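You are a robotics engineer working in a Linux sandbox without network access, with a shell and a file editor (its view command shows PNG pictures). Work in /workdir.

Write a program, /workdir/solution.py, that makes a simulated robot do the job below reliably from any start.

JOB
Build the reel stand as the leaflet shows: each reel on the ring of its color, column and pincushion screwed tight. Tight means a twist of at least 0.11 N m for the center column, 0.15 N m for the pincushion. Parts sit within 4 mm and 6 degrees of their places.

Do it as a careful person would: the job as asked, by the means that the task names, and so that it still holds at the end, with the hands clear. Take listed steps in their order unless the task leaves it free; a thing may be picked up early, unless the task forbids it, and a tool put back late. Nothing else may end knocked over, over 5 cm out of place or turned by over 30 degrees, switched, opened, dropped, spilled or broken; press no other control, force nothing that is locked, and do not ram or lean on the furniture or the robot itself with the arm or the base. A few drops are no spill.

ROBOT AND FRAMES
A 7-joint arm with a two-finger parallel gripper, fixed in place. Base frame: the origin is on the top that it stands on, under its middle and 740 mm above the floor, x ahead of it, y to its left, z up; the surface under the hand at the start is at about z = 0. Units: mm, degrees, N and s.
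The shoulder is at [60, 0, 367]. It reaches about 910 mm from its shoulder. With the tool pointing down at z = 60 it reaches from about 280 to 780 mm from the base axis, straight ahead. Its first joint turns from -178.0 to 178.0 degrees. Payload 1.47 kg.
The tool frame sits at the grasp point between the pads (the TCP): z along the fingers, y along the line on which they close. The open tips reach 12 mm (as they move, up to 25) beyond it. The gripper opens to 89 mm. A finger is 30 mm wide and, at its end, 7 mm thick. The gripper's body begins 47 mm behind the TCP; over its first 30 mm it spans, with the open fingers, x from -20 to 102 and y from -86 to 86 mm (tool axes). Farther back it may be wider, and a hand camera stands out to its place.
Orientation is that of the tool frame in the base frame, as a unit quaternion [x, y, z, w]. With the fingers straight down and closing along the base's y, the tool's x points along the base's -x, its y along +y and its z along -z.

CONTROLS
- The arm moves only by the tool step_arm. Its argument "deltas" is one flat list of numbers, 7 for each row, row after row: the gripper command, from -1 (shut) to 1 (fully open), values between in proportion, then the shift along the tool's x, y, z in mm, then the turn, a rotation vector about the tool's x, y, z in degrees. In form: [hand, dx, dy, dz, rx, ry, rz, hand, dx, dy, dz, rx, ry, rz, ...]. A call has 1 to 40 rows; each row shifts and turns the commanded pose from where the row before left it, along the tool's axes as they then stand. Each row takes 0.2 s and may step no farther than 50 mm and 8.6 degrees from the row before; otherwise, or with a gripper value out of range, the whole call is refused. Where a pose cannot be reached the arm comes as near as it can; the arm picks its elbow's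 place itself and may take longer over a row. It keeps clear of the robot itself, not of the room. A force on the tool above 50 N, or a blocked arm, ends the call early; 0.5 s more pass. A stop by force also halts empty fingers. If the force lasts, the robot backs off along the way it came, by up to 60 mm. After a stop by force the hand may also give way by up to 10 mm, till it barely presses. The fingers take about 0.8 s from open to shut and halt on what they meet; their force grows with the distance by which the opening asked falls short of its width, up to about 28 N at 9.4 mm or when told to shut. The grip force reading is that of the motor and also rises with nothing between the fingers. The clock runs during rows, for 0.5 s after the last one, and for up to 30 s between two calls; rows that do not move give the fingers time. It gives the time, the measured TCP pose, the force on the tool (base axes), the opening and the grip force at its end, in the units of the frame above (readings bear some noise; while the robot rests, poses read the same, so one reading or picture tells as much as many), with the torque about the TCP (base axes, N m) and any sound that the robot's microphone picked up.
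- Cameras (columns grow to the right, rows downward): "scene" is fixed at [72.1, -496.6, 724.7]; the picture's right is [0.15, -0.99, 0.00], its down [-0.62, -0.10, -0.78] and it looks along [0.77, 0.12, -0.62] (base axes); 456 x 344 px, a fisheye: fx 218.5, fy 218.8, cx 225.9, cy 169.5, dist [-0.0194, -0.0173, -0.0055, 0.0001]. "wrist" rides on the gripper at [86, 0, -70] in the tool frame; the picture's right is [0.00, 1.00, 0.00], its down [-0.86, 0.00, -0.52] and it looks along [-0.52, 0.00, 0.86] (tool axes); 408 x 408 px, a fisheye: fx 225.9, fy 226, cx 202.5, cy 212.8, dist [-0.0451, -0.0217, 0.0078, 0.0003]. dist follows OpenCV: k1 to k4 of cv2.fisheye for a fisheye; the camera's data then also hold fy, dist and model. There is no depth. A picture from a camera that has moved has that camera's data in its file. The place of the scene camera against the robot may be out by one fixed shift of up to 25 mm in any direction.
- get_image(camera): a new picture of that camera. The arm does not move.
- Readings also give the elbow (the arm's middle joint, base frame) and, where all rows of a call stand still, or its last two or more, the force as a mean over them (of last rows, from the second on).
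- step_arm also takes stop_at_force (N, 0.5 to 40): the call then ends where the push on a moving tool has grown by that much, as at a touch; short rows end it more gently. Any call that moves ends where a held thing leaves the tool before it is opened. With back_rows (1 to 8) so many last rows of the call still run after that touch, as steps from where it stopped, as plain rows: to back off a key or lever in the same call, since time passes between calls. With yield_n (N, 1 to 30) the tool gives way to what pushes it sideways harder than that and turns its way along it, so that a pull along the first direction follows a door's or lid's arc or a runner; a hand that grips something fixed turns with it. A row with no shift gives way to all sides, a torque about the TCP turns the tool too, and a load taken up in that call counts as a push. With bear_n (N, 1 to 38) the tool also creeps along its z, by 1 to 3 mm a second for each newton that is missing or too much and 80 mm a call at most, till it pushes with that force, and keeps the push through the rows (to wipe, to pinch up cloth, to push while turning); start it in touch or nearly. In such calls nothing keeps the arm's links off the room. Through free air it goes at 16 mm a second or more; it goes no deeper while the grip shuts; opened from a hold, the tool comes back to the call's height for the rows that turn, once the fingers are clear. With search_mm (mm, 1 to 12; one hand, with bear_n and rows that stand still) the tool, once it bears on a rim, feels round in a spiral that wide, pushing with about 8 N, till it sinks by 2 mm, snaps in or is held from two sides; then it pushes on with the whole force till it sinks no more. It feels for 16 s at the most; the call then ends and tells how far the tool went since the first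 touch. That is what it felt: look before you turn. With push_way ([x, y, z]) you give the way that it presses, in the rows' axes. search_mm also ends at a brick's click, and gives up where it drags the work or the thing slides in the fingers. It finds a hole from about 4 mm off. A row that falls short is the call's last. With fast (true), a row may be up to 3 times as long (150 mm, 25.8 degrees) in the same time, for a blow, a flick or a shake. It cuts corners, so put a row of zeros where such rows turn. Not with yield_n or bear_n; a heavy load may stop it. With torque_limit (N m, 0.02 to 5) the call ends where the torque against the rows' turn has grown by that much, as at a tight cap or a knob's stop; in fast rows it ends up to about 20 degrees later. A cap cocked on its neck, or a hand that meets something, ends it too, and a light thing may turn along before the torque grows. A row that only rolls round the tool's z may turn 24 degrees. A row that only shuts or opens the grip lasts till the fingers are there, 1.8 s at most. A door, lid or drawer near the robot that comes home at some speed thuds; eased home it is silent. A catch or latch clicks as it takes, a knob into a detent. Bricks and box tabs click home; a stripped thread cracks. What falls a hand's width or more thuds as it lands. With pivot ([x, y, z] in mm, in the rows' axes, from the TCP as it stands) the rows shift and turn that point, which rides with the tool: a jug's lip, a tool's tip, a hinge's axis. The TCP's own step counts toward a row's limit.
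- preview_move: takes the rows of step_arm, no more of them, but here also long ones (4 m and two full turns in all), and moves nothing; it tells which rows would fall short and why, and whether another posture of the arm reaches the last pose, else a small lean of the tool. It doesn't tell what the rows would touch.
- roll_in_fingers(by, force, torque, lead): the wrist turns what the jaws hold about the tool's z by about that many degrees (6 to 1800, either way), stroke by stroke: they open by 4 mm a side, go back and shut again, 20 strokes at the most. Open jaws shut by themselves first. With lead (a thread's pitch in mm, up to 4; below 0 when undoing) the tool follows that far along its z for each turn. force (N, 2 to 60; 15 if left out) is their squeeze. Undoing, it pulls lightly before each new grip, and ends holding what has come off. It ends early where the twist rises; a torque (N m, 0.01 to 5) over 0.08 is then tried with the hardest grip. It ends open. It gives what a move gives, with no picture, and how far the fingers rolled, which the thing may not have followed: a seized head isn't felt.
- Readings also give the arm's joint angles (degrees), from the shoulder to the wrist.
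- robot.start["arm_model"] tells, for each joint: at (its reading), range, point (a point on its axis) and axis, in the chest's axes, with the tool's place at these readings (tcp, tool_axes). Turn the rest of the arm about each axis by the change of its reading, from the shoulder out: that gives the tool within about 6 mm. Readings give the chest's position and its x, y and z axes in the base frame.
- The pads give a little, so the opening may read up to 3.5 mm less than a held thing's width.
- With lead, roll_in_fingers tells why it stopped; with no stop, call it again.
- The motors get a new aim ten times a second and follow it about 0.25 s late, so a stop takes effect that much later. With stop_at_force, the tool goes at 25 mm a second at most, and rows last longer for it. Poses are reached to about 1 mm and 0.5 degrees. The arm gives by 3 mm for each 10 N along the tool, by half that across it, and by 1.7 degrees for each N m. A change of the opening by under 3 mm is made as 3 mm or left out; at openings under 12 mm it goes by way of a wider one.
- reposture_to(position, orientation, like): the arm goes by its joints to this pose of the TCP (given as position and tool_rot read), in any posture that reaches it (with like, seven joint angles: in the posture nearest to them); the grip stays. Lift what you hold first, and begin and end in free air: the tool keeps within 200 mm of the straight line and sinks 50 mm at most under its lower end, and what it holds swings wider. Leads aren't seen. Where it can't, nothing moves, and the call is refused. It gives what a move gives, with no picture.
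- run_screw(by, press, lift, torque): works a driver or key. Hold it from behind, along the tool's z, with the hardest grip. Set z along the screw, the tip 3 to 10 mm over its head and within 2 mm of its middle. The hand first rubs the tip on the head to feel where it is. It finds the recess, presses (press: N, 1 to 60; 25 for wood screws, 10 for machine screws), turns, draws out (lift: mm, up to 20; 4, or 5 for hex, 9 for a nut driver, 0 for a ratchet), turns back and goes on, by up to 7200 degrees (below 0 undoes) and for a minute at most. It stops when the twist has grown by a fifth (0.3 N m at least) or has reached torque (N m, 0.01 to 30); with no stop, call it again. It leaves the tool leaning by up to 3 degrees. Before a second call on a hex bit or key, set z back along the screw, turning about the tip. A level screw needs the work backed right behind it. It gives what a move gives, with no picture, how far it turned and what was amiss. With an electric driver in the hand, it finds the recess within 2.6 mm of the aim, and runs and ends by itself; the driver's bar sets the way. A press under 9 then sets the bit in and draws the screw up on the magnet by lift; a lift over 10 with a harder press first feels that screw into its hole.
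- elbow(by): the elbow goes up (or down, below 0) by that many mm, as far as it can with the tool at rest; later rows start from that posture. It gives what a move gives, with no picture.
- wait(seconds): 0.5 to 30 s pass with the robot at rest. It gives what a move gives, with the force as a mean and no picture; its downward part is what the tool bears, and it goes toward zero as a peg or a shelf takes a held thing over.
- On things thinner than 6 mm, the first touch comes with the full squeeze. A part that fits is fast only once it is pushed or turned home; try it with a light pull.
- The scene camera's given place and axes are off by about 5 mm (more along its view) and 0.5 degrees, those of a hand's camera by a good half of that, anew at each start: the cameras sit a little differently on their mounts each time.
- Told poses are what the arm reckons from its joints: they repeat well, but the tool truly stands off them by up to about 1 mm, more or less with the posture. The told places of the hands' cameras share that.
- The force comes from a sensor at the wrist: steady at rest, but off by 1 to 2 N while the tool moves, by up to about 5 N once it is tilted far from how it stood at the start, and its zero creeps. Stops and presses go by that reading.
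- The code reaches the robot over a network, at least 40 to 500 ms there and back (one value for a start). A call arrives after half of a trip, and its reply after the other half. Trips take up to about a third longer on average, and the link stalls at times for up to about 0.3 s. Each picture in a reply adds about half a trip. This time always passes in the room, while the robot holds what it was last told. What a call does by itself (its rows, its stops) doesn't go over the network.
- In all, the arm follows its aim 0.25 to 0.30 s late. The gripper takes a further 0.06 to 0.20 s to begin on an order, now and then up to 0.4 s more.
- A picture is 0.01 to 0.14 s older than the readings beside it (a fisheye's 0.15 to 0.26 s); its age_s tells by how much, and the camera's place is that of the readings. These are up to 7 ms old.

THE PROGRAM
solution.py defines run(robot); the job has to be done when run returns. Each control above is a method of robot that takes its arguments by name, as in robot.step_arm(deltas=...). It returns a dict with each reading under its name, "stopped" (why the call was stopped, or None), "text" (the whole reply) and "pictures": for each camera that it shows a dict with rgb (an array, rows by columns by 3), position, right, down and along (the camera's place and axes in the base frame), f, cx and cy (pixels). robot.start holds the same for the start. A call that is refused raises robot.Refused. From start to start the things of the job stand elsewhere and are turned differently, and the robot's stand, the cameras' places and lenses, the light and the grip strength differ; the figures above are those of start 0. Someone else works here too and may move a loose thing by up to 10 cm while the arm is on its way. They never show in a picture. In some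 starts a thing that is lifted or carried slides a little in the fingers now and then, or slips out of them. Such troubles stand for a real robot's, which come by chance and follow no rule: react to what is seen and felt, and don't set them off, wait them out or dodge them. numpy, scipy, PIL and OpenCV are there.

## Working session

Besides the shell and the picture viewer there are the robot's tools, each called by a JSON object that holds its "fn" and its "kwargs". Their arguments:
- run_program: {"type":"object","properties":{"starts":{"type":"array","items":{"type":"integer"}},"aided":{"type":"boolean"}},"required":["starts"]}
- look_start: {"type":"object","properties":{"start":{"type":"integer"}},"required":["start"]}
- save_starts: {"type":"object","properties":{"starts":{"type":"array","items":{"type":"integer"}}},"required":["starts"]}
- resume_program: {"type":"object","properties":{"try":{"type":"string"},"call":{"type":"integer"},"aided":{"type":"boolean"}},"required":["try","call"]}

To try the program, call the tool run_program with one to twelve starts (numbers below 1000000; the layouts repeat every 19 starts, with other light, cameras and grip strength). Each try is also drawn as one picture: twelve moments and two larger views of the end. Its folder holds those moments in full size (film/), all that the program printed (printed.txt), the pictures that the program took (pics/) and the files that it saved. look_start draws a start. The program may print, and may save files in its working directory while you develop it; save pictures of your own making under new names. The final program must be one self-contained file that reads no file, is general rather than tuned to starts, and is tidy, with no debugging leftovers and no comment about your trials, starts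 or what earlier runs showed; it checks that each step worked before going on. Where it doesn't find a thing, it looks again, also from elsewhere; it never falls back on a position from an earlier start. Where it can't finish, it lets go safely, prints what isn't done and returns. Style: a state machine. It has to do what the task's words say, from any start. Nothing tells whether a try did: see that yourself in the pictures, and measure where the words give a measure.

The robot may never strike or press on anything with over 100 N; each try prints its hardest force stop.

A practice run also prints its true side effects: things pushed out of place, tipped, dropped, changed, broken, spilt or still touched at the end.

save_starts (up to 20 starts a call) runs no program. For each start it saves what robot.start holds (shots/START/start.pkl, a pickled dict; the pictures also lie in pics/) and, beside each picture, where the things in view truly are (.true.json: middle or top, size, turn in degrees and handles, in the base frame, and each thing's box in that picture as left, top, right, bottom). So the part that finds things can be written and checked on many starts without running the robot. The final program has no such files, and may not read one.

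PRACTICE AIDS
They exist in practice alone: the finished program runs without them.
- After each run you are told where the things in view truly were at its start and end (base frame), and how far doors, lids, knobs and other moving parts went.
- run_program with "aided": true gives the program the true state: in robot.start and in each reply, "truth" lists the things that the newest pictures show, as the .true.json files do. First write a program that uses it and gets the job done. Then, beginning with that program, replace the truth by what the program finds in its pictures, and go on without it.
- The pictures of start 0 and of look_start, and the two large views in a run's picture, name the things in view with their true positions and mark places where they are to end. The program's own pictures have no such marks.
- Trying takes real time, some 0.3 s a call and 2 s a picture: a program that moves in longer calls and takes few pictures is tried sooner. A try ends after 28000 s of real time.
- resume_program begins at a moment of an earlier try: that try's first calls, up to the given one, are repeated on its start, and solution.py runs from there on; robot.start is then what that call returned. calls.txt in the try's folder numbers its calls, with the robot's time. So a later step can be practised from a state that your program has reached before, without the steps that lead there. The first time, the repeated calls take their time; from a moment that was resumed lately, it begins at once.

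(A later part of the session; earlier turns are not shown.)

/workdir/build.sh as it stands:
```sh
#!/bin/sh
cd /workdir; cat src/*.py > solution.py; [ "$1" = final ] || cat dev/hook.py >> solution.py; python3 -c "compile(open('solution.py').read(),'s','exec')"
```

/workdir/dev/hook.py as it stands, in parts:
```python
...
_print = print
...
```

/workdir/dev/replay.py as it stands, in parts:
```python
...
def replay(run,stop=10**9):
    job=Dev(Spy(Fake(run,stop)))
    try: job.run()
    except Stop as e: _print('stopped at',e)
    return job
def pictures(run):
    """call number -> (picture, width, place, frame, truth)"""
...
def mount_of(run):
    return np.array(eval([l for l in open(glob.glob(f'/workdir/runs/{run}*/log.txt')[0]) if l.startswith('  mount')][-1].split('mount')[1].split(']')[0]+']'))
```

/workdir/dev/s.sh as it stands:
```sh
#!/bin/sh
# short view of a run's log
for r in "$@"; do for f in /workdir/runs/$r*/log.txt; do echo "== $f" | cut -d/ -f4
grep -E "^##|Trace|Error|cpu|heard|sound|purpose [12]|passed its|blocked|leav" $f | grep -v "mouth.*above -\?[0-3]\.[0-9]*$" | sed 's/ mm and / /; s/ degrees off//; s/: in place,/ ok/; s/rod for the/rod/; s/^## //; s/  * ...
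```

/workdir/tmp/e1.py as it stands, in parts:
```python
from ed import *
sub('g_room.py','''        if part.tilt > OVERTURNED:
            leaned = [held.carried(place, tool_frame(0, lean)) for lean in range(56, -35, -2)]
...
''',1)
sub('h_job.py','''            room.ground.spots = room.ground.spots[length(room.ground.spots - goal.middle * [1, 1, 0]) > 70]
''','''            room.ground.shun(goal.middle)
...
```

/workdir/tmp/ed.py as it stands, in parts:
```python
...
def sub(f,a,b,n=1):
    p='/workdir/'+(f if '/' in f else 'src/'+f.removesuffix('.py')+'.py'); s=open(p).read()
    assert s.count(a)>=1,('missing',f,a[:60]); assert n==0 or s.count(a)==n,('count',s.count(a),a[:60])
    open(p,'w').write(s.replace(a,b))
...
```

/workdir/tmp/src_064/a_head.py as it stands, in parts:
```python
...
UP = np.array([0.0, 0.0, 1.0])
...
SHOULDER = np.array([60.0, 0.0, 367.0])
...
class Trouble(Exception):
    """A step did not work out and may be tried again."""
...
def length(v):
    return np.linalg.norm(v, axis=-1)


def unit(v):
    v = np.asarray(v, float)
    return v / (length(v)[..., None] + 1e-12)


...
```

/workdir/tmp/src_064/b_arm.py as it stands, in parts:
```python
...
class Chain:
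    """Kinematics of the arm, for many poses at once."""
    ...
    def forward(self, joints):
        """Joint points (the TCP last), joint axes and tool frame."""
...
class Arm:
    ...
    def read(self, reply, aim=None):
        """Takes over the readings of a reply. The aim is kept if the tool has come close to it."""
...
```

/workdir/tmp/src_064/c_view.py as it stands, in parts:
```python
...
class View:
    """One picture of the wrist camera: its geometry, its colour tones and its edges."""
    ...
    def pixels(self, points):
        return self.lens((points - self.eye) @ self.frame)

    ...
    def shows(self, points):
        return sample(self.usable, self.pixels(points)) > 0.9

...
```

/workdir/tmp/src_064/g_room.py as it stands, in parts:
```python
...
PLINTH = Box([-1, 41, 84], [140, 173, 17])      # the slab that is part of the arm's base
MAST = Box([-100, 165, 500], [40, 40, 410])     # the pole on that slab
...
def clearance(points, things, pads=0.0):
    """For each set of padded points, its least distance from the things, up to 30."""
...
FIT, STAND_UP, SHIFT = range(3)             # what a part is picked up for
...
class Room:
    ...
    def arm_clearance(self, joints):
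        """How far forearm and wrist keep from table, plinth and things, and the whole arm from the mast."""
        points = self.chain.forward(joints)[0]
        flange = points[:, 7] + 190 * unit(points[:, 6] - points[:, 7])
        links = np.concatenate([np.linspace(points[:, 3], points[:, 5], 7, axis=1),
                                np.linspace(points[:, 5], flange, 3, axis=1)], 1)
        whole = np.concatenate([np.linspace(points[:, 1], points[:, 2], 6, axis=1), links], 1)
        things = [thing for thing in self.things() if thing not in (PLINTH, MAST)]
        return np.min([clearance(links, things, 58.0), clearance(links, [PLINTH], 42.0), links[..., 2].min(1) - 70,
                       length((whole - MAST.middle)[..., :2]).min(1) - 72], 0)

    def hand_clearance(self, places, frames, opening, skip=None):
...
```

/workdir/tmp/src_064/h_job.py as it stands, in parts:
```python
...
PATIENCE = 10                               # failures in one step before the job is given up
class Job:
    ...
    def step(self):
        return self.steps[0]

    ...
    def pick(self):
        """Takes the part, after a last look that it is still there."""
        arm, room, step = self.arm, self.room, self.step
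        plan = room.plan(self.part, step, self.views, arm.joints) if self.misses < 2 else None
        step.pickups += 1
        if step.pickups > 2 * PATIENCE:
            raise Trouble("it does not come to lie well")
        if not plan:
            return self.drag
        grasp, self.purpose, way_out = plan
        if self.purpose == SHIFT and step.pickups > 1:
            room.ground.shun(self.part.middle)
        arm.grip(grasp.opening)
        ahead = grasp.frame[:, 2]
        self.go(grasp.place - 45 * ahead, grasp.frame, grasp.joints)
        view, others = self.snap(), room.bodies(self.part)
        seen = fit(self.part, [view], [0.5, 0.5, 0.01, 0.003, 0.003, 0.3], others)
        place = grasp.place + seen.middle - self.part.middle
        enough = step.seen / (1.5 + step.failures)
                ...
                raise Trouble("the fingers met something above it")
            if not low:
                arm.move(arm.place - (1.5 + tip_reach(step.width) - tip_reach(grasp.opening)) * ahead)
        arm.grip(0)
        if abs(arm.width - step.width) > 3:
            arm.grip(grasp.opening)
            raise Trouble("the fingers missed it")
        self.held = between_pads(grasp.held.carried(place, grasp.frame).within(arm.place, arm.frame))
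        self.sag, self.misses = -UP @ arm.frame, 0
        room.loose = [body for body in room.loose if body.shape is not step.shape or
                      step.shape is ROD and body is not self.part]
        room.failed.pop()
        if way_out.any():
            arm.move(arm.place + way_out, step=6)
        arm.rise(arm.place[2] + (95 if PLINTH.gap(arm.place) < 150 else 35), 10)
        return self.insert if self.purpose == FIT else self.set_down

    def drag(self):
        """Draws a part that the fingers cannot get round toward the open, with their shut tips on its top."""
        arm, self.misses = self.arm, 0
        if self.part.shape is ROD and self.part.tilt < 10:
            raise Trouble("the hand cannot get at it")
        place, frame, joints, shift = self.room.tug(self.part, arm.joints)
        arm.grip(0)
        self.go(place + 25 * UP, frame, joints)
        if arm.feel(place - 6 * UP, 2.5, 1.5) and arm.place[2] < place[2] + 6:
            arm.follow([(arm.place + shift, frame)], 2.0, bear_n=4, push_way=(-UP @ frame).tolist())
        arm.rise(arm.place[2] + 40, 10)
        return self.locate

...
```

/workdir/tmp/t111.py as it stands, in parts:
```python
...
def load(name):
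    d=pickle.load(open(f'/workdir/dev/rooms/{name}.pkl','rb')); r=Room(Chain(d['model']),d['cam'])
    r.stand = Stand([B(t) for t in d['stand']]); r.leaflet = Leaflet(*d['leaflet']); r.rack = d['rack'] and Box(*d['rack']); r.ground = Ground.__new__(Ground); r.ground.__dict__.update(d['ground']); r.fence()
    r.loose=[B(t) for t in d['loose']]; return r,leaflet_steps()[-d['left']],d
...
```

```bash
cd /workdir; dev/s.sh 064 | sed 's/P \([12]\) \[[^]]*\]/P\1/g; s/rod [a-z]* reel ok[ 0-9.]*;//g; s/[a-z]* reel ok;//g' | cut -c1-600
```

```text
064_start198
P2;P1;centre column ok, 0.36 N m;P2;P1;thimble ok;top plate ok;pincushion ok, 0.32 N m;The reel stand is built.;cpu 102;
064_start199
P1;centre column ok, 0.40 N m;P2;P1;thimble ok;top plate ok;pincushion ok, 0.31 N m;The reel stand is built.;cpu 100;
064_start200
P2;P1;heard: thud;centre column: the arm was stopped (the held thing left the tool; the commanded pose is no;centre column ok, 0.38 N m;P2;BADFIT [ 2 0 -2];SLID [ 2 0 -2] left 3;red reel: it has moved;heard: thud;red reel: the arm was stopped (the held thing left the tool; the commanded pose is now the;blue reel: the arm was stopped (the held thing left the tool; the commanded pose is now th;P2;P1;thimble ok;top plate ok;pincushion ok, 0.45 N m;The reel stand is built.;cpu 142;
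064_start201
P2;SLID [-1 2 -1] left 3;P1;SLID [-2 1 -2] left 3;SLID [-2 1 -1] left 2;centre column ok, 0.39 N m;2 SLID [-2 -1 -1] left 2;P2;SLID [0 3 1] left 3;SLID [ 1 2 -2] left 2;SLID [-2 -2 1] left 3;thimble ok;P1;SLID [-2 1 0] left 3;SLID [-2 2 0] left 3;SLID [-2 1 0] left 2;top plate ok;P1;pincushion ok, 0.39 N m;The reel stand is built.;cpu 119;
064_start202
P2;P1;centre column ok, 0.38 N m;P2;P1;SLID [-13 0 10] left 1;SLID [ 2 0 -1] left 2;thimble ok;top plate ok;pincushion ok, 0.43 N m;The reel stand is built.;cpu 105;
064_start203
P1;centre column ok, 0.32 N m;BADFIT [ 1 0 -2];P2;P1;thimble ok;top plate ok;pincushion ok, 0.33 N m;The reel stand is built.;cpu 97;
064_start204
P2;centre column: no clear way for the arm;P1;centre column ok, 0.32 N m;P2;P1;P1;thimble ok;P1;top plate ok;P1;pincushion ok, 0.31 N m;The reel stand is built.;cpu 132;
064_start205
P2;P1;BADFIT [-2 0 -2];SLID [-1 0 -2] left 2;centre column ok, 0.31 N m;P2;P1;SLID [-1 0 -2] left 2;thimble ok;P1;top plate ok;P1;pincushion ok, 0.44 N m;The reel stand is built.;cpu 121;
064_start206
P2;P1;centre column ok, 0.34 N m;GAUGE [ 0. -0. -1.];SLID [ 2 0 -2] left 3;P2;P1;red reel: it has moved;thimble ok;P1;top plate ok;P1;pincushion ok, 0.43 N m;The reel stand is built.;cpu 116;
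064_start207
P2;P1;centre column ok, 0.27 N m;BADFIT [ 2 1 -2];BADFIT [ 1 0 -3];SLID [ 1 0 -3] left 2;SLID [2 0 0] left 2;SLID [ 3 0 14] left 2;SLID [ 2 0 -2] left 3;thimble ok;top plate ok;P1;pincushion ok, 0.43 N m;The reel stand is built.;cpu 112;
064_start208
P2;SLID [ 2 0 -1] left 2;P1;SLID [-2 -1 -1] left 2;centre column ok, 0.39 N m;BADFIT [ 1 -1 -2];SLID [ 1 -1 -3] left 3;thimble ok;top plate ok;pincushion ok, 0.40 N m;The reel stand is built.;cpu 91;
064_start209
P1;BADFIT [ 1 -1 -2];SLID [ 1 0 -2] left 3;centre column ok, 0.38 N m;thimble ok;P1;top plate ok;pincushion ok, 0.37 N m;The reel stand is built.;cpu 97;
```

```bash
cd /workdir; n=$(grep -n "no clear way" runs/064_start204/log.txt | head -1 | cut -d: -f1); sed -n "$((n-16)),$((n+12))p" runs/064_start204/log.txt | grep -v "match" | cut -c1-170
```

```text
   find rod [(0.55, [279, 409, 51], 1), (0.54, [279, 510, 50], 0), (0.48, [279, 459, 50], 0)]
   find centre column [(0.81, [374, -10, 13], 90)]
   find thimble [(0.8, [178, -4, 19], 0)]
  loose [('pinc', [357, 85, 28], 41), ('top ', [250, -55, 26], 0), ('gree', [241, 390, 31], 0), ('red ', [173, 466, 31], 0), ('blue', [215, 583, 15], 88), ('rod', [279, 4
[52 61s] begin_step centre column
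[52 61s] locate centre column
   find centre column [(0.79, [374, -10, 12], 90)]
[63 89s] pick centre column
  part [373.5  -9.9  12.4] T[ 0.5  1.1 -0.6] tilt 90/90
   stop step_arm stopped in row 12: the force on the tool changed by as much as was ask [369.9 -15.5  31.4] [-0.1  0.2  0.8] [-0.03, -0.01, -0.01] 40.80
  held [ 6.3  0.  21.5] 89.90 w 26.00 purpose 2 [ -2.  12.  -1. 160.   0.   8. -57.]
[76 109s] set_down centre column
  inhand [ 0.   0.  -1.5] [ 0.  0. -0.] m 0.76 T[0.3 0.5 0.8] tilt 90/90
## centre column: no clear way for the arm
[78 110s] recover centre column
[80 116s] set_down centre column
  inhand [ 0. -0.  0.] [-0.  0.  0.] m 0.72 T[-0.2  0.5  0.8] tilt 90/90
  inhand [ 0. -0. -0.] [-0.  0. -0.] m 0.65 T[-0.4 -0.4  0.1] tilt 90/90
   stop step_arm stopped in row 18: the force on the tool changed by as much as was ask [406.  405.3  33.8] [-0.3  0.   1. ] [0.0, -0.05, -0.01] 26.00
  letgo [439.3 444.3  13.6] [ 48.  42.   2. 112.  -3.  27.   2.]
[95 138s] locate centre column
   find centre column [(0.76, [410, 410, 12], 90)]
[108 153s] pick centre column
  part [410.1 410.1  12.4] T[ 0.1  0.1 -0.6] tilt 90/90
```

```bash
cd /workdir; ./build.sh; echo "DROPS = dict(steps=['centre column','top plate'], n=3, cap=400, fit=True)" >> solution.py
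```

```text
(no output)
```

{"fn": "run_program", "kwargs": {"starts": [210,211,212,213,214,215,216,217,222,223], "aided": true}}

```text
start 210: the program ran to its end; ended at 1312 s after 721 calls; force stops 0; side effects: none; picture: runs/065_start210/film.png
truly, at the start (base frame, mm): brass rod middle [700.0, 233.0, 52.0], turned 45.0 degrees; cotton reel middle [641.0, 364.0, 23.0], turned 175.0 degrees; brass rod middle [665.0, 198.0, 52.0], turned 45.0 degrees; cotton reel middle [755.0, 211.0, 23.0], turned -109.0 degrees; brass rod middle [629.0, 162.0, 52.0], turned 45.0 degrees; cotton reel middle [708.0, 319.0, 27.0], turned 179.0 degrees; top plate middle [280.0, -124.0, 26.0], turned -126.0 degrees; thimble middle [251.0, -41.0, 19.0], turned 54.0 degrees; center column middle [363.0, -216.0, 13.0], turned 138.0 degrees; pincushion middle [311.0, -4.0, 31.0], turned 54.0 degrees; stand foot middle [467.0, 71.0, 21.0], turned -135.0 degrees; top parts board middle [307.0, -87.0, 9.0], turned -126.0 degrees; reel board middle [636.0, 226.0, 16.0], turned -135.0 degrees
truly, at the end (base frame, mm): cotton reel middle [641.0, 364.0, 23.0], turned 175.0 degrees; cotton reel middle [755.0, 211.0, 23.0], turned -109.0 degrees; cotton reel middle [708.0, 319.0, 27.0], turned 179.0 degrees; top plate middle [465.0, 71.0, 95.0], turned -136.0 degrees; thimble middle [251.0, -41.0, 19.0], turned 54.0 degrees; center column middle [466.0, 71.0, 71.0], turned -119.0 degrees; pincushion middle [366.0, -72.0, 31.0], turned 52.0 degrees; stand foot middle [466.0, 71.0, 21.0], turned -135.0 degrees; reel board middle [636.0, 226.0, 16.0], turned -135.0 degrees; top parts board middle [306.0, -87.0, 9.0], turned -126.0 degrees; small neck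 band middle [812.0, 175.0, 2.0], its own corners [[731.0, 143.0, 1.0], [777.0, 96.0, 1.0], [780.0, 95.0, 2.0], [732.0, 141.0, 3.0]], 56% lying open
The reel stand is built.

start 211: the program ran to its end; ended at 1253 s after 793 calls; force stops 0; side effects: none; picture: runs/065_start211/film.png
truly, at the start (base frame, mm): brass rod middle [523.0, 127.0, 52.0], turned 45.0 degrees; cotton reel middle [513.0, 246.0, 23.0], turned 37.0 degrees; brass rod middle [488.0, 92.0, 52.0], turned 45.0 degrees; cotton reel middle [318.0, 102.0, 23.0], turned 134.0 degrees; brass rod middle [453.0, 56.0, 52.0], turned 45.0 degrees; cotton reel middle [572.0, 203.0, 23.0], turned 173.0 degrees; top plate middle [105.0, -245.0, 26.0], turned -132.0 degrees; thimble middle [86.0, -159.0, 19.0], turned 48.0 degrees; center column middle [241.0, -294.0, 13.0], turned 126.0 degrees; pincushion middle [150.0, -129.0, 31.0], turned 48.0 degrees; stand leaflet middle [307.0, -398.0, 133.0], turned -131.0 degrees; top parts board middle [136.0, -211.0, 9.0], turned -132.0 degrees; stand foot middle [290.0, -35.0, 21.0], turned -135.0 degrees
truly, at the end (base frame, mm): brass rod middle [522.0, 127.0, 52.0], turned 45.0 degrees; cotton reel middle [513.0, 246.0, 23.0], turned 37.0 degrees; brass rod middle [487.0, 92.0, 52.0], turned 45.0 degrees; cotton reel middle [318.0, 102.0, 23.0], turned 134.0 degrees; brass rod middle [452.0, 57.0, 52.0], turned 45.0 degrees; cotton reel middle [572.0, 203.0, 23.0], turned 173.0 degrees; top plate middle [289.0, -33.0, 95.0], turned -136.0 degrees; thimble middle [86.0, -159.0, 19.0], turned 48.0 degrees; center column middle [289.0, -33.0, 71.0], turned -126.0 degrees; pincushion middle [150.0, -129.0, 31.0], turned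 48.0 degrees; stand foot middle [289.0, -33.0, 21.0], turned -136.0 degrees; reel board middle [459.0, 120.0, 16.0], turned -135.0 degrees; top parts board middle [136.0, -211.0, 9.0], turned -132.0 degrees; small neck band middle [636.0, 67.0, 2.0], its own corners [[556.0, 33.0, 1.0], [604.0, -13.0, 1.0], [607.0, -14.0, 2.0], [558.0, 31.0, 3.0]], 56% lying open
The reel stand is built.

start 212: the program ran to its end; ended at 1693 s after 957 calls; force stops 0; side effects: none; picture: runs/065_start212/film.png
truly, at the start (base frame, mm): brass rod middle [615.0, 187.0, 52.0], turned 41.0 degrees; cotton reel middle [460.0, 271.0, 23.0], turned 23.0 degrees; brass rod middle [578.0, 154.0, 52.0], turned 41.0 degrees; cotton reel middle [508.0, 155.0, 31.0], turned -27.0 degrees; brass rod middle [540.0, 121.0, 52.0], turned 41.0 degrees; cotton reel middle [506.0, 337.0, 23.0], turned 56.0 degrees; top plate middle [173.0, -180.0, 26.0], turned -135.0 degrees; thimble middle [158.0, -94.0, 19.0], turned 45.0 degrees; center column middle [321.0, -119.0, 21.0], turned 174.0 degrees; pincushion middle [223.0, -67.0, 31.0], turned 45.0 degrees; stand foot middle [361.0, 35.0, 21.0], turned -135.0 degrees; reel board middle [551.0, 184.0, 16.0], turned -139.0 degrees
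truly, at the end (base frame, mm): brass rod middle [616.0, 187.0, 52.0], turned 41.0 degrees; cotton reel middle [460.0, 274.0, 23.0], turned 23.0 degrees; brass rod middle [579.0, 154.0, 52.0], turned 41.0 degrees; cotton reel middle [528.0, 158.0, 31.0], turned -35.0 degrees; brass rod middle [541.0, 121.0, 52.0], turned 41.0 degrees; cotton reel middle [506.0, 337.0, 23.0], turned 56.0 degrees; top plate middle [361.0, 35.0, 95.0], turned -15.0 degrees; thimble middle [158.0, -94.0, 19.0], turned 45.0 degrees; center column middle [360.0, 35.0, 71.0], turned 65.0 degrees; pincushion middle [223.0, -67.0, 31.0], turned 45.0 degrees; stand foot middle [360.0, 35.0, 21.0], turned -135.0 degrees; reel board middle [552.0, 184.0, 16.0], turned -139.0 degrees; top parts board middle [205.0, -149.0, 9.0], turned -135.0 degrees; stand leaflet middle [432.0, -287.0, 133.0], turned -140.0 degrees
The reel stand is built.

start 213: the program ran to its end; ended at 1044 s after 531 calls; force stops 0; side effects: none; picture: runs/065_start213/film.png
truly, at the start (base frame, mm): brass rod middle [618.0, -338.0, 52.0], turned -1.0 degrees; cotton reel middle [601.0, -181.0, 23.0], turned 60.0 degrees; brass rod middle [568.0, -337.0, 52.0], turned -1.0 degrees; cotton reel middle [456.0, -268.0, 23.0], turned -23.0 degrees; brass rod middle [518.0, -337.0, 52.0], turned -1.0 degrees; cotton reel middle [693.0, -283.0, 17.0], turned 98.0 degrees; top plate middle [56.0, -296.0, 26.0], turned -178.0 degrees; thimble middle [104.0, -223.0, 19.0], turned 2.0 degrees; center column middle [158.0, -410.0, 13.0], turned -63.0 degrees; pincushion middle [170.0, -248.0, 31.0], turned 2.0 degrees; stand foot middle [330.0, -280.0, 21.0], turned 180.0 degrees
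truly, at the end (base frame, mm): brass rod middle [618.0, -338.0, 52.0], turned -1.0 degrees; cotton reel middle [603.0, -169.0, 23.0], turned 59.0 degrees; brass rod middle [568.0, -337.0, 52.0], turned -1.0 degrees; cotton reel middle [456.0, -268.0, 23.0], turned -23.0 degrees; brass rod middle [518.0, -337.0, 52.0], turned -1.0 degrees; cotton reel middle [693.0, -283.0, 17.0], turned 98.0 degrees; top plate middle [56.0, -296.0, 26.0], turned -178.0 degrees; center column middle [597.0, -200.0, 47.0], turned -15.0 degrees; pincushion middle [170.0, -248.0, 31.0], turned 2.0 degrees; reel board middle [569.0, -297.0, 16.0], turned 179.0 degrees; grey cardigan middle [859.0, -245.0, 28.0], its own corners (two of the hem, then the upper outer ends) [[933.0, -253.0, 3.0], [780.0, -315.0, 3.0], [804.0, -244.0, 5.0], [861.0, -188.0, 2.0]], the middle of its top edge [886.0, -303.0, 2.0], 16% lying open; small neck band middle [647.0, -450.0, 2.0], its own corners [[568.0, -415.0, 1.0], [567.0, -481.0, 1.0], [568.0, -484.0, 2.0], [568.0, -418.0, 3.0]], 56% lying open; stand foot middle [330.0, -280.0, 21.0], turned 180.0 degrees
The reel stand is built.

start 214: the program ran to its end; ended at 1330 s after 687 calls; force stops 0; side effects: none; picture: runs/065_start214/film.png
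truly, at the start (base frame, mm): brass rod middle [559.0, 92.0, 52.0], turned 45.0 degrees; cotton reel middle [418.0, 141.0, 27.0], turned 162.0 degrees; brass rod middle [523.0, 57.0, 52.0], turned 45.0 degrees; cotton reel middle [625.0, 46.0, 19.0], turned -127.0 degrees; brass rod middle [488.0, 21.0, 52.0], turned 45.0 degrees; cotton reel middle [585.0, 188.0, 23.0], turned 85.0 degrees; top plate middle [138.0, -286.0, 26.0], turned -135.0 degrees; center column middle [232.0, -381.0, 13.0], turned -70.0 degrees; pincushion middle [187.0, -173.0, 31.0], turned 45.0 degrees; stand leaflet middle [340.0, -437.0, 133.0], turned -135.0 degrees; stand foot middle [325.0, -71.0, 21.0], turned -135.0 degrees; reel board middle [495.0, 85.0, 16.0], turned -135.0 degrees; top parts board middle [170.0, -255.0, 9.0], turned -135.0 degrees; small neck band middle [671.0, 33.0, 2.0], its own corners [[590.0, 2.0, 1.0], [636.0, -46.0, 1.0], [639.0, -47.0, 2.0], [591.0, -1.0, 3.0]], 56% lying open
truly, at the end (base frame, mm): brass rod middle [559.0, 92.0, 52.0], turned 45.0 degrees; cotton reel middle [418.0, 141.0, 27.0], turned 162.0 degrees; brass rod middle [523.0, 59.0, 52.0], turned 38.0 degrees; cotton reel middle [625.0, 46.0, 19.0], turned -128.0 degrees; brass rod middle [488.0, 21.0, 52.0], turned 45.0 degrees; cotton reel middle [585.0, 188.0, 23.0], turned 85.0 degrees; top plate middle [138.0, -286.0, 26.0], turned -135.0 degrees; thimble middle [122.0, -200.0, 19.0], turned 45.0 degrees; center column middle [612.0, -32.0, 15.0], turned 140.0 degrees; pincushion middle [187.0, -173.0, 31.0], turned 45.0 degrees; stand foot middle [325.0, -71.0, 21.0], turned -135.0 degrees; reel board middle [495.0, 85.0, 16.0], turned -135.0 degrees; top parts board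 middle [170.0, -255.0, 9.0], turned -135.0 degrees; small neck band middle [671.0, 33.0, 2.0], its own corners [[590.0, 2.0, 1.0], [636.0, -46.0, 1.0], [639.0, -47.0, 2.0], [592.0, -1.0, 4.0]], 56% lying open; stand leaflet middle [340.0, -437.0, 133.0], turned -135.0 degrees
The reel stand is built.

start 215: the program ran to its end; ended at 2315 s after 1073 calls; force stops 0; side effects: none; picture: runs/065_start215/film.png
truly, at the start (base frame, mm): brass rod middle [660.0, -330.0, 52.0], turned 0.0 degrees; cotton reel middle [748.0, -171.0, 23.0], turned 149.0 degrees; brass rod middle [610.0, -330.0, 52.0], turned 0.0 degrees; cotton reel middle [527.0, -196.0, 23.0], turned 165.0 degrees; brass rod middle [560.0, -330.0, 52.0], turned 0.0 degrees; cotton reel middle [748.0, -276.0, 23.0], turned -179.0 degrees; top plate middle [92.0, -287.0, 26.0], turned 179.0 degrees; thimble middle [142.0, -216.0, 19.0], turned -1.0 degrees; center column middle [221.0, -413.0, 13.0], turned -74.0 degrees; pincushion middle [207.0, -243.0, 31.0], turned -1.0 degrees; stand leaflet middle [194.0, -556.0, 133.0], turned 177.0 degrees; top parts board middle [137.0, -287.0, 9.0], turned 179.0 degrees; orange shorts middle [-145.0, -225.0, 42.0], its own corners (two of the hem, then the upper outer ends) [[-117.0, -177.0, 1.0], [-201.0, -211.0, 1.0], [-169.0, -263.0, 4.0], [-120.0, -262.0, 1.0]], the middle of its top edge [-125.0, -299.0, 2.0], 19% lying open
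truly, at the end (base frame, mm): brass rod middle [660.0, -330.0, 52.0], turned 0.0 degrees; cotton reel middle [748.0, -171.0, 23.0], turned 149.0 degrees; brass rod middle [610.0, -330.0, 52.0], turned 0.0 degrees; cotton reel middle [527.0, -196.0, 23.0], turned 165.0 degrees; brass rod middle [560.0, -330.0, 52.0], turned 0.0 degrees; cotton reel middle [748.0, -276.0, 23.0], turned -179.0 degrees; top plate middle [320.0, -189.0, 14.0], turned -130.0 degrees; thimble middle [143.0, -215.0, 19.0], turned -1.0 degrees; center column middle [380.0, -280.0, 71.0], turned -58.0 degrees; pincushion middle [203.0, -239.0, 31.0], turned 0.0 degrees; top parts board middle [137.0, -288.0, 9.0], turned 180.0 degrees; stand foot middle [380.0, -280.0, 21.0], turned 180.0 degrees
The reel stand is built.

start 216: the program ran to its end; ended at 2790 s after 1315 calls; force stops 0; side effects: none; picture: runs/065_start216/film.png
truly, at the start (base frame, mm): brass rod middle [638.0, 157.0, 52.0], turned 49.0 degrees; cotton reel middle [492.0, 226.0, 23.0], turned 15.0 degrees; brass rod middle [605.0, 120.0, 52.0], turned 49.0 degrees; cotton reel middle [444.0, 94.0, 27.0], turned -108.0 degrees; brass rod middle [572.0, 82.0, 52.0], turned 49.0 degrees; cotton reel middle [557.0, 309.0, 23.0], turned 83.0 degrees; top plate middle [209.0, -216.0, 26.0], turned -135.0 degrees; thimble middle [193.0, -129.0, 19.0], turned 45.0 degrees; center column middle [259.0, -302.0, 20.0], turned -126.0 degrees; pincushion middle [258.0, -103.0, 31.0], turned 45.0 degrees; stand foot middle [396.0, 0.0, 21.0], turned -135.0 degrees; stand leaflet middle [440.0, -342.0, 133.0], turned -133.0 degrees; reel board middle [575.0, 146.0, 16.0], turned -131.0 degrees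; top parts board middle [240.0, -184.0, 9.0], turned -135.0 degrees; small neck band middle [741.0, 104.0, 2.0], its own corners [[660.0, 73.0, 1.0], [706.0, 25.0, 1.0], [709.0, 24.0, 2.0], [661.0, 71.0, 3.0]], 56% lying open
truly, at the end (base frame, mm): cotton reel middle [557.0, 309.0, 23.0], turned 83.0 degrees; top plate middle [432.0, 17.0, 76.0], turned -169.0 degrees; thimble middle [193.0, -129.0, 19.0], turned 45.0 degrees; center column middle [395.0, 0.0, 71.0], turned -146.0 degrees; pincushion middle [258.0, -103.0, 31.0], turned 45.0 degrees; top parts board middle [240.0, -184.0, 9.0], turned -135.0 degrees; stand foot middle [395.0, 0.0, 21.0], turned -136.0 degrees; stand leaflet middle [440.0, -342.0, 133.0], turned -133.0 degrees; orange shorts middle [-17.0, -335.0, 41.0], its own corners (two of the hem, then the upper outer ends) [[-29.0, -279.0, 1.0], [-63.0, -362.0, 1.0], [-4.0, -377.0, 4.0], [30.0, -341.0, 1.0]], the middle of its top edge [53.0, -371.0, 2.0], 20% lying open; reel board middle [575.0, 146.0, 16.0], turned -131.0 degrees
The reel stand is built.

start 217: the program ran to its end; ended at 2048 s after 1032 calls; force stops 0; side effects: none; picture: runs/065_start217/film.png
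truly, at the start (base frame, mm): cotton reel middle [704.0, -184.0, 23.0], turned 28.0 degrees; cotton reel middle [552.0, -197.0, 23.0], turned 149.0 degrees; brass rod middle [554.0, -337.0, 52.0], turned 2.0 degrees; cotton reel middle [732.0, -305.0, 17.0], turned 103.0 degrees; top plate middle [95.0, -306.0, 26.0], turned -178.0 degrees; thimble middle [142.0, -233.0, 19.0], turned 2.0 degrees; center column middle [194.0, -341.0, 21.0], turned -98.0 degrees; pincushion middle [208.0, -257.0, 31.0], turned 2.0 degrees; stand leaflet middle [139.0, -517.0, 133.0], turned 180.0 degrees; top parts board middle [140.0, -305.0, 9.0], turned -178.0 degrees; stand foot middle [380.0, -280.0, 21.0], turned 180.0 degrees; orange shorts middle [-145.0, -225.0, 42.0], its own corners (two of the hem, then the upper outer ends) [[-117.0, -177.0, 1.0], [-201.0, -211.0, 1.0], [-169.0, -263.0, 4.0], [-120.0, -262.0, 1.0]], the middle of its top edge [-125.0, -299.0, 2.0], 19% lying open
truly, at the end (base frame, mm): brass rod middle [654.0, -333.0, 52.0], turned 2.0 degrees; cotton reel middle [704.0, -184.0, 23.0], turned 28.0 degrees; cotton reel middle [552.0, -197.0, 23.0], turned 149.0 degrees; brass rod middle [556.0, -335.0, 52.0], turned 3.0 degrees; cotton reel middle [732.0, -305.0, 17.0], turned 103.0 degrees; top plate middle [459.0, -324.0, 28.0], turned -165.0 degrees; thimble middle [142.0, -233.0, 19.0], turned 2.0 degrees; center column middle [380.0, -280.0, 71.0], turned -100.0 degrees; pincushion middle [208.0, -257.0, 31.0], turned 2.0 degrees; top parts board middle [140.0, -305.0, 9.0], turned -178.0 degrees; stand leaflet middle [139.0, -517.0, 133.0], turned 180.0 degrees; stand foot middle [380.0, -280.0, 21.0], turned 180.0 degrees; orange shorts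 middle [-145.0, -225.0, 42.0], its own corners (two of the hem, then the upper outer ends) [[-117.0, -177.0, 1.0], [-201.0, -211.0, 1.0], [-169.0, -263.0, 4.0], [-120.0, -262.0, 1.0]], the middle of its top edge [-125.0, -299.0, 2.0], 19% lying open
The reel stand is built.

start 222: the program ran to its end; ended at 500 s after 292 calls; force stops 0; side effects: none; picture: runs/065_start222/film.png
truly, at the start (base frame, mm): brass rod middle [660.0, -330.0, 52.0], turned 0.0 degrees; brass rod middle [610.0, -330.0, 52.0], turned 0.0 degrees; brass rod middle [560.0, -330.0, 52.0], turned 0.0 degrees; cotton reel middle [725.0, -255.0, 23.0], turned 148.0 degrees; top plate middle [101.0, -282.0, 26.0], turned -172.0 degrees; thimble middle [140.0, -203.0, 19.0], turned 8.0 degrees; center column middle [209.0, -357.0, 21.0], turned 176.0 degrees; pincushion middle [208.0, -221.0, 31.0], turned 8.0 degrees; stand leaflet middle [122.0, -523.0, 133.0], turned -177.0 degrees; top parts board middle [145.0, -275.0, 9.0], turned -172.0 degrees; stand foot middle [380.0, -280.0, 21.0], turned -180.0 degrees; small parts board middle [100.0, -490.0, 775.0], turned 180.0 degrees
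truly, at the end (base frame, mm): brass rod middle [660.0, -330.0, 52.0], turned 0.0 degrees; cotton reel middle [651.0, -189.0, 23.0], turned 113.0 degrees; brass rod middle [610.0, -330.0, 52.0], turned 0.0 degrees; cotton reel middle [486.0, -224.0, 17.0], turned 90.0 degrees; brass rod middle [560.0, -330.0, 52.0], turned 0.0 degrees; cotton reel middle [725.0, -255.0, 23.0], turned 148.0 degrees; top plate middle [101.0, -282.0, 26.0], turned -172.0 degrees; thimble middle [140.0, -203.0, 19.0], turned 8.0 degrees; center column middle [393.0, -139.0, 13.0], turned -124.0 degrees; pincushion middle [209.0, -221.0, 31.0], turned 8.0 degrees; stand foot middle [380.0, -280.0, 21.0], turned -180.0 degrees; reel board middle [610.0, -290.0, 16.0], turned 180.0 degrees; top parts board middle [145.0, -275.0, 9.0], turned -172.0 degrees
The reel stand is built.

start 223: the program ran to its end; ended at 2559 s after 1127 calls; force stops 0; side effects: none; picture: runs/065_start223/film.png
truly, at the start (base frame, mm): brass rod middle [280.0, 510.0, 52.0], turned 90.0 degrees; cotton reel middle [174.0, 466.0, 31.0], turned -152.0 degrees; brass rod middle [280.0, 460.0, 52.0], turned 90.0 degrees; cotton reel middle [241.0, 390.0, 31.0], turned -136.0 degrees; brass rod middle [280.0, 410.0, 52.0], turned 90.0 degrees; cotton reel middle [215.0, 584.0, 17.0], turned -173.0 degrees; top plate middle [250.0, -55.0, 26.0], turned -90.0 degrees; thimble middle [178.0, -5.0, 19.0], turned 90.0 degrees; center column middle [373.0, -11.0, 13.0], turned 144.0 degrees; pincushion middle [357.0, 86.0, 28.0], turned 11.0 degrees; reel board middle [240.0, 460.0, 16.0], turned -90.0 degrees; stand foot middle [230.0, 230.0, 21.0], turned -90.0 degrees; small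 neck band middle [400.0, 548.0, 2.0], its own corners [[365.0, 468.0, 1.0], [431.0, 468.0, 1.0], [434.0, 469.0, 2.0], [367.0, 468.0, 3.0]], 56% lying open; stand leaflet middle [505.0, -8.0, 133.0], turned -94.0 degrees
truly, at the end (base frame, mm): brass rod middle [280.0, 510.0, 52.0], turned 90.0 degrees; cotton reel middle [174.0, 466.0, 31.0], turned -152.0 degrees; brass rod middle [282.0, 459.0, 52.0], turned 91.0 degrees; cotton reel middle [241.0, 390.0, 31.0], turned -136.0 degrees; brass rod middle [280.0, 410.0, 52.0], turned 90.0 degrees; cotton reel middle [215.0, 584.0, 17.0], turned -173.0 degrees; top plate middle [234.0, 465.0, 84.0], turned -85.0 degrees; thimble middle [178.0, -5.0, 19.0], turned 90.0 degrees; center column middle [230.0, 230.0, 71.0], turned 48.0 degrees; pincushion middle [357.0, 86.0, 28.0], turned 11.0 degrees; small neck band middle [400.0, 548.0, 2.0], its own corners [[365.0, 468.0, 1.0], [431.0, 468.0, 1.0], [434.0, 469.0, 2.0], [367.0, 468.0, 3.0]], 56% lying open; reel board middle [240.0, 460.0, 16.0], turned -90.0 degrees; stand foot middle [230.0, 230.0, 21.0], turned -90.0 degrees; stand leaflet middle [505.0, -8.0, 133.0], turned -94.0 degrees
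The reel stand is built.
```

```bash
cd /workdir; python3 dev/d.py 065 520 | cut -c1-600; grep -c "## DROP" runs/065*/log.txt | tr '\n' ' ' | sed 's/runs.065_start//g; s/.log.txt//g'; grep -h "## FAIL" runs/065*/log.txt | cut -c1-150
```

```text
210 centre column 194 @339,-226,16 t104/105|L90P2|@491,373,13 t91/91|L45P1|@328,272,45 t0/0|L0P0
210 centre column 317 @344,78,13 t90/90|L90P2|@468,272,13 t90/90|L45P1|@328,272,45 t0/0|L0P0
210 top plate 561 @318,-219,17 t0/0|L0P0
210 top plate 599 not at its place|@494,-16,30 t25/24|L0P0
211 centre column 156 @446,176,53 t0/0|L0P0
211 centre column 196 @529,83,29 t70/69|L75P2|SLID [-1  0  2] left 2|@471,377,13 t90/90|L44P1|@310,285,45 t0/0|L0P0
211 top plate 636 not at its place|@381,-12,29 t23/23|L0P0
211 top plate 673 @423,209,17 t0/7|L0P0
212 centre column 152 @421,247,13 t91/90|L90P2|@621,15,13 t90/90|L45P1|@341,235,45 t0/0|L0P0
212 centre column 276 @465,153,21 t89/90|L90P2|@620,15,13 t90/90|L45P1|@341,235,45 t0/0|L0P0
212 top plate 623 @456,135,17 t0/7|L0P0
212 top plate 820 @471,230,41 t29/28|L0P0
213 centre column (121, 530) it is not to be seen x2|FAIL centre column truth [([597.0, -200.0, 47.0], 30)]
214 centre column 157 @356,-164,14 t89/90|DRAG|@405,-167,13 t90/90|L45P1|@46,-431,45 t0/0|L0P0
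214 centre column (274, 686) it is not to be seen|not at its place|it is not to be seen|not at its place|FAIL centre column truth [([612.0, -32.0, 15.0], 87)]
215 centre column 154 @151,-246,21 t91/90|DRAG|@165,-269,20 t90/90|DRAG|@186,-292,21 t90/90|L90P2|SLID [0 0 9] left 1|@620,-60,13 t90/90|L45P1|@419,-21,45 t0/0|L0P0
215 centre column 319 @266,-245,13 t91/90|L90P2|@680,-20,13 t90/90|L45P1|@420,-21,45 t0/0|L0P0
215 top plate (658, 1072) not at its place|@318,-193,17 t0/161|the fingers met something above it|not at its place|@318,-194,17 t0/161|the fingers met something above it|not at its place|@318,-193,17 t0/161|DRAG|@320,-188,17 t0/163|the fingers missed it|it is not to be seen|FAIL top plate truth [([320.0, -189.0, 14.0], 163)]
216 centre column 121 @293,-325,13 t88/90|L90P2|@457,402,13 t90/90|L45P1|BADFIT [ 0  1 -2]|@358,242,45 t0/0|L0P0
216 centre column 249 not at its place|@417,14,39 t90/90|L45P1|the arm finds no way there|@355,319,45 t0/0|L0P0
216 top plate 513 @583,238,17 t0/0|L0P0
216 top plate 553 it is not to be seen|not at its place|@391,-148,17 t0/6|L0P0|LEFT|@394,-143,17 t0/6|L0P0|LEFT|@396,-143,17 t0/6|L0P0
216 top plate (901, 1313) not at its place|it is not to be seen|not at its place|it is not to be seen|FAIL top plate truth [([432.0, 17.0, 76.0], 57)]
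217 centre column 157 not at its place|@392,-242,39 t91/91|L45P1|@541,1,45 t0/0|L0P0
217 centre column 236 @512,-124,13 t90/90|L90P2|@662,1,13 t90/90|L45P1|@441,-39,45 t0/0|L0P0
217 top plate (617, 1031) @442,-310,36 t23/180|the fingers missed it|not at its place|it is not to be seen|not at its place|FAIL top plate truth [([459.0, -324.0, 28.0], 145)]
223 centre column 162 @286,-30,36 t90/90|L45P1|@390,331,45 t0/0|L0P0
223 centre column 245 no clear way for the arm|@425,266,13 t90/90|L90P2|@410,412,13 t90/90|L45P1|@70,391,45 t0/0|L0P0
223 top plate (712, 1126) it is not to be seen x2|FAIL top plate truth [([234.0, 465.0, 84.0], 24)]
{'centre column': '7/9', 'top plate': '3/7'}
210:6 211:6 212:6 213:1 214:2 215:4 216:6 217:4 222:0 223:4 ## FAIL centre column truth [([597.0, -200.0, 47.0], 30)]
## FAIL centre column truth [([612.0, -32.0, 15.0], 87)]
## FAIL top plate truth [([320.0, -189.0, 14.0], 163)]
## FAIL top plate truth [([432.0, 17.0, 76.0], 57)]
## FAIL top plate truth [([459.0, -324.0, 28.0], 145)]
## FAIL gave up centre column
## FAIL top plate truth [([234.0, 465.0, 84.0], 24)]
```

```bash
cd /workdir; grep -v "match\|^  stand" runs/065_start222/log.txt | sed 's/: the force on the tool changed by as much as was ask//; s/stop step_arm stopped in/stop/' | cut -c1-170 | tail -n +14 | head -70
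```

```text
   find thimble [(0.78, [141, -203, 19], 0)]
  loose [('pinc', [208, -222, 31], 0), ('top ', [101, -282, 26], 0), ('gree', [485, -225, 16], 88), ('red ', [651, -190, 23], 0), ('blue', [724, -257, 23], 0), ('rod', [5
[54 85s] begin_step centre column
[54 85s] locate centre column
   find centre column [(0.79, [208, -359, 21], 79)]
[64 108s] pick centre column
  part [ 208.1 -358.6   20.9] T[-0.9 -1.6 -0.1] tilt 79/79
   stop row 12 [ 204.4 -356.4   40.3] [ 0.  -0.5  0.7] [0.08, 0.01, 0.01] 41.10
  held [-9.3  0.  20.5] 45.00 w 25.50 purpose 1 [-49.  33.  -8. 163.  15. -48.  31.]
[78 135s] set_down centre column
## SLID [-1 -1 -2] left 2
  inhand [-1.5 -0.   0. ] [-0. -0.  0.] m 0.75 T[-0.9 -0.7 -1.6] tilt 79/79
   stop reposture_to the held thing left the tool; the commanded pose is now the measured o [ 458.4 -130.   177.5] [-0.2 -0.4 -0.1] [0.07, -0.02, -0.01] 0.00
    heard: thud
## centre column: the arm was stopped (the held thing left the tool; the commanded pose is now the measured one)
[83 143s] recover centre column
[84 144s] begin_step centre column
[84 144s] locate centre column
[84 144s] seek centre column
   find centre column [(0.77, [393, -141, 13], 91), (0.44, [566, -306, 45], 0), (0.37, [661, -284, 39], 90)]
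[95 160s] locate centre column
   find centre column [(0.82, [393, -141, 13], 90)]
[104 177s] pick centre column
  part [ 393.3 -141.    13. ] T[ 0.3 -2.   0. ] tilt 90/90
   REFUSED reposture_to it found no way there; nothing moved
## centre column: the arm finds no way there
[110 195s] recover centre column
[111 196s] begin_step centre column
[111 196s] locate centre column
   find centre column [(0.79, [393, -141, 13], 90)]
[124 215s] pick centre column
  part [ 392.9 -140.7   13. ] T[-0.1 -1.7 -0. ] tilt 90/90
   REFUSED reposture_to it found no way there; nothing moved
## centre column: the hand did not get there (None)
[131 230s] recover centre column
  letgo  [  3.  40.  -8. 173.  18. -74.  21.]
[135 235s] begin_step centre column
[135 235s] locate centre column
   find centre column [(0.83, [393, -141, 13], 90)]
[151 259s] pick centre column
  part [ 393.  -140.7   13.1] T[-0.  -1.7  0.1] tilt 90/90
   REFUSED reposture_to it found no way there; nothing moved
## centre column: the arm finds no way there
[157 275s] recover centre column
[158 277s] begin_step centre column
[158 277s] locate centre column
   find centre column [(0.79, [393, -140, 13], 90)]
[171 296s] pick centre column
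  part [ 392.8 -140.5   12.9] T[-0.2 -1.5 -0.1] tilt 90/90
   REFUSED reposture_to it found no way there; nothing moved
## centre column: the arm finds no way there
[177 312s] recover centre column
[178 313s] begin_step centre column
[178 313s] locate centre column
   find centre column [(0.82, [393, -141, 12], 90)]
[190 330s] pick centre column
  part [ 393.1 -141.    12.5] T[ 0.1 -2.  -0.5] tilt 90/90
   REFUSED reposture_to it found no way there; nothing moved
## centre column: the arm finds no way there
[196 347s] recover centre column
[197 348s] begin_step centre column
[197 348s] locate centre column
   find centre column [(0.79, [393, -141, 13], 90)]
[210 367s] pick centre column
  part [ 392.8 -140.7   12.9] T[-0.2 -1.7 -0.1] tilt 90/90
   REFUSED reposture_to it found no way there; nothing moved
## centre column: the hand did not get there (None)
[217 381s] recover centre column
  letgo  [  3.  40.  -8. 173.  18. -73.  21.]
[221 386s] begin_step centre column
```

```bash
cd /workdir; export OMP_NUM_THREADS=1; cat > tmp/t122.py <<'E'
exec(open('/workdir/dev/replay.py').read())
rows=[]
for f in sorted(glob.glob('/workdir/runs/05[5-9]*/rec.pkl')+glob.glob('/workdir/runs/06*/rec.pkl')+glob.glob('/workdir/runs/04*/rec.pkl')):
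    s,rec=pickle.load(open(f,'rb'))
    if 'arm_model' not in s: continue
    ch=Chain(s['arm_model']); R=[(n,r) for n,r in rec if not isinstance(r,str) and 'joint angles' in r]
    if not R: continue
    J=np.array([r['joint angles'] for n,r in R]); p=ch.forward(J)[0]
    flange = p[:, 7] + 190 * unit(p[:, 6] - p[:, 7])
    links = np.concatenate([np.linspace(p[:, 3], p[:, 5], 7, axis=1), np.linspace(p[:, 5], flange, 3, axis=1)], 1)
    col=np.where(links[...,2]<400,length((links-SHOULDER)[...,:2]),999).min(1)
    for k,(n,r) in enumerate(R):
        body="robot's body" in r['text']
        if body or col[k]<135: rows.append((f.split('/')[-2][4:],n[:4],int(body),round(col[k]),J[k].round().astype(int).tolist(),round(p[k,5,2])))
seen=set()
for r in sorted(rows,key=lambda r:r[3]):
    key=(r[0],r[2],r[3]//12)
    if key not in seen: seen.add(key); _print(*r)
E
python3 tmp/t122.py | tr -d ',' | head -50
```

```text
start222 step 1 102 [12 31 -18 178 18 -76 30] 257
start179 repo 0 105 [-39 32 -1 176 3 -80 2] 249
start179 step 0 109 [-40 44 0 171 3 -80 2] 215
start222 repo 0 109 [3 38 -8 174 19 -72 21] 233
start222 step 1 109 [3 40 -8 173 18 -74 21] 229
start172 step 0 114 [-51 10 -3 180 -12 -50 -2] 295
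start197 step 0 115 [149 -22 -121 180 -30 -60 -59] 296
start197 repo 0 123 [6 13 22 179 -37 -67 -45] 291
start159 step 0 129 [-22 -9 8 177 6 32 0] 345
start102 repo 0 133 [-93 17 22 176 -19 -59 -33] 285
start186 repo 0 133 [-5 -5 7 176 -14 -21 -9] 337
start216 repo 0 133 [-94 18 23 176 -17 -60 -34] 282
start222 step 0 133 [42 -50 -90 177 -161 55 122] 338
start159 step 0 134 [-21 -4 8 176 6 28 1] 335
start172 repo 0 134 [-50 1 -3 177 -13 -31 -2] 320
start178 repo 0 134 [-94 17 23 176 -18 -59 -33] 284
start180 step 0 135 [-87 -2 7 176 4 6 77] 330
start187 step 0 135 [-4 -6 4 176 1 10 40] 341
start197 step 1 151 [139 33 -116 178 -61 -61 -11] 363
start187 step 1 204 [75 56 2 148 -3 -76 -3] 143
start106 step 1 212 [-24 -3 3 166 -16 56 -7] 356
start168 step 1 215 [80 55 2 147 -4 -73 -4] 145
start187 step 1 218 [82 56 -2 146 2 -74 2] 141
start168 step 1 219 [86 56 -3 146 -4 -73 1] 141
start88 step 1 999 [128 -47 -11 160 -13 45 10] 538
```

```bash
cd /workdir/tmp; python3 - <<'E'
from ed import *
sub('g_room.py','''        return np.min([clearance(links, things, 58.0), clearance(links, [PLINTH], 42.0), links[..., 2].min(1) - 70,
                       length((whole - MAST.middle)[..., :2]).min(1) - 72], 0)
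''','''        trunk = length((links - SHOULDER)[..., :2]) + np.maximum(links[..., 2] - 400, 0)
        return np.min([clearance(links, things, 58.0), clearance(links, [PLINTH], 42.0), trunk.min(1) - 112,
                       links[..., 2].min(1) - 70, length((whole - MAST.middle)[..., :2]).min(1) - 72], 0)
''',1)
sub('g_room.py','''keep from table, plinth and things, and the whole arm from the mast.''','''keep from table, things and the arm's base, and the whole arm from the mast.''',1)
sub('h_job.py','''        plan = room.plan(self.part, step, self.views, arm.joints) if self.misses < 2 else None
        step.pickups += 1
        if step.pickups > 2 * PATIENCE:
            raise Trouble("it does not come to lie well")
''','''        if step.pickups > 2 * PATIENCE:
            raise Trouble("it does not come to lie well")
        plan = room.plan(self.part, step, self.views, arm.joints) if self.misses < 2 else None
''',1)
sub('h_job.py','''self.purpose == SHIFT and step.pickups > 1:''','''self.purpose == SHIFT and step.pickups:''',1)
sub('h_job.py','''        self.sag, self.misses = -UP @ arm.frame, 0
''','''        self.sag, self.misses, step.pickups = -UP @ arm.frame, 0, step.pickups + 1
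''',1)
sub('h_job.py','''        arm, self.misses = self.arm, 0
''','''        arm, self.misses = self.arm, 0
        self.step.pickups += 1
''',1)
E
cd ..; awk 'length>120{print FILENAME":"FNR": "$0}' src/*.py; sed -n '166,213p' src/f_find.py; grep -v "match\|^  stand\|inhand" runs/065_start214/log.txt | awk '/DROP/{n++} n==2' | cut -c1-170 | head -12; grep -v "match\|^  stand\|inhand" runs/065_start213/log.txt | awk '/DROP/{n++} n==1' | cut -c1-170 | head -10
```

```text
def search(shape, seed, views, others, rests):
    """The pose of a shape that best explains the views, with its cue near the seed, and its score."""
    span = np.arange(-12, 12.1, 3 if shape.radius > 5 else 2)
    tried = []
    for tilt, count, supports in rests:
        for yaw in np.arange(count) * 360 / count / (shape.fold if shape.fold and not tilt else 1):
            frame = turn(yaw * UP) @ turn([0, tilt, 0])
            body = Body(shape, seed - frame @ shape.cue[1], frame)
            body = body.moved(-body.lowest * UP)
            for levels in [supports] if count > 1 else np.reshape(supports, (-1, 1)):
                shifts = combos(span, span, levels)
                scores = loose_match(body, views, shifts=shifts)
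                tried.append((scores.max() + 0.03 * (not tilt), body.moved(shifts[scores.argmax()])))
    fitted = []
    for _, body in sorted(tried, key=lambda t: -t[0])[:3]:
        if body.tilt > 60:
            slides = np.outer(np.linspace(-0.5, 0.5, 31) * shape.height, body.axis * [1, 1, 0])
            body = body.moved(slides[loose_match(body, views, others, slides).argmax()])
        body = settle(body, views, others)
        below, ring = body.middle * [1, 1, 0] + 4 * UP, heading(np.arange(0, 360, 15))
        bare = on_bare_top(views, below + (shape.radius + 22) * ring).mean()
        doubt = (body.lowest < -5) + 0.02 * (body.tilt > 3) + 0.3 * ramp(bare, 0.4, 0.1)
        if shape is THIMBLE:
            doubt += agreement(views, STEEL, below + 22 * ring).mean() + 0.25 * (not shown_twice(views, body.middle))
        fitted.append((loose_match(body, views, others)[0] - doubt, body))
    return max(fitted, key=lambda f: f[0])


def find(shape, views, centre, reach, others=(), wanted=1):
    """The best matches of a shape within reach of a centre, with their scores. Its usual way to lie is tried first."""
    places, found = seeds(shape, views, centre, reach, others)[:4 + 3 * wanted], []
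    for rests in (shape.rests[:1], shape.rests):
        for seed in places:
            sure = [body for score, body in found if score > shape.sure]
            if len(sure) < wanted and all(body.gap(seed) > 8 for body in sure) and best_views(views, seed, 1):
                score, body = search(shape, seed, best_views(views, seed, 4), others, rests)
                if all(other.gap(body.middle) > -0.6 * body.gap(body.middle) for other in others):
                    found.append((score, body))
    found.sort(key=lambda f: -f[0])
    return [f for k, f in enumerate(found) if all(f[1].gap(better.middle) > 3 for _, better in found[:k])]


def likely(found, least, wanted=1):
    """The best of these matches, if they score enough. The thimble is easily mistaken, so a close second counts."""
    return [body for k, (score, body) in enumerate(found)
            if score > least and (k < wanted or body.shape is THIMBLE and score > found[0][0] - 0.1)]


## DROP centre column [531.  40.] after 1 failures 119 calls
## centre column: dropped on purpose
[283 475s] recover centre column
[284 476s] begin_step centre column
[284 476s] locate centre column
[284 476s] seek centre column
   find centre column [(0.29, [563, 54, 38], 87), (0.27, [548, 75, 16], 91), (0.26, [508, 32, 11], 99)]
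[296 492s] locate centre column
[296 492s] seek centre column
   find centre column [(0.38, [317, -118, 38], 86), (0.26, [86, -88, 53], 0), (0.2, [105, 63, 45], 0)]
[306 518s] locate centre column
[306 518s] seek centre column
## DROP centre column [ 590. -230.] after 0 failures 72 calls
## centre column: dropped on purpose
[127 199s] recover centre column
[128 200s] begin_step centre column
[128 200s] locate centre column
[128 200s] seek centre column
   find centre column [(0.45, [383, -299, 39], 91), (0.28, [539, -338, 37], 82), (0.18, [524, -363, 14], 106)]
[139 214s] locate centre column
   find centre column [(0.33, [490, -264, 39], 90), (0.26, [538, -374, 39], 95), (0.26, [508, -318, 45], 0)]
[148 233s] locate centre column
```

```bash
cd /workdir; export OMP_NUM_THREADS=1; cat > tmp/t123.py <<'E'
exec(open('/workdir/dev/replay.py').read())
out=[]
for run,a,b,p in (('065_start214',284,296,[612,-32,15]),('065_start213',128,139,[597,-200,47]),('065_start216',901,1000,[432,17,76]),('065_start215',658,700,[320,-189,14])):
    P=pictures(run); ims=[]
    for n in sorted(P):
        if a<n<=b and len(ims)<3:
            pic,w,place,frame,tr=P[n]; v=View(pic,w,mount_of(run),np.array([.135,-.24])); u=v.pixels(np.array(p,float))
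            if not v.shows(np.array(p,float)): continue
            im=cv2.getRectSubPix(np.ascontiguousarray(pic['rgb']),(130,130),(float(u[0]),float(u[1]))); ims.append(cv2.resize(im,None,fx=2,fy=2,interpolation=cv2.INTER_CUBIC))
    while len(ims)<3: ims.append(np.zeros((260,260,3),np.uint8))
    out.append(np.hstack(ims))
im=np.vstack([np.hstack(out[:2]),np.hstack(out[2:])]); cv2.imwrite('/workdir/tmp/m.png',im[...,::-1])
E
python3 tmp/t123.py
```

```text
(no output)
```

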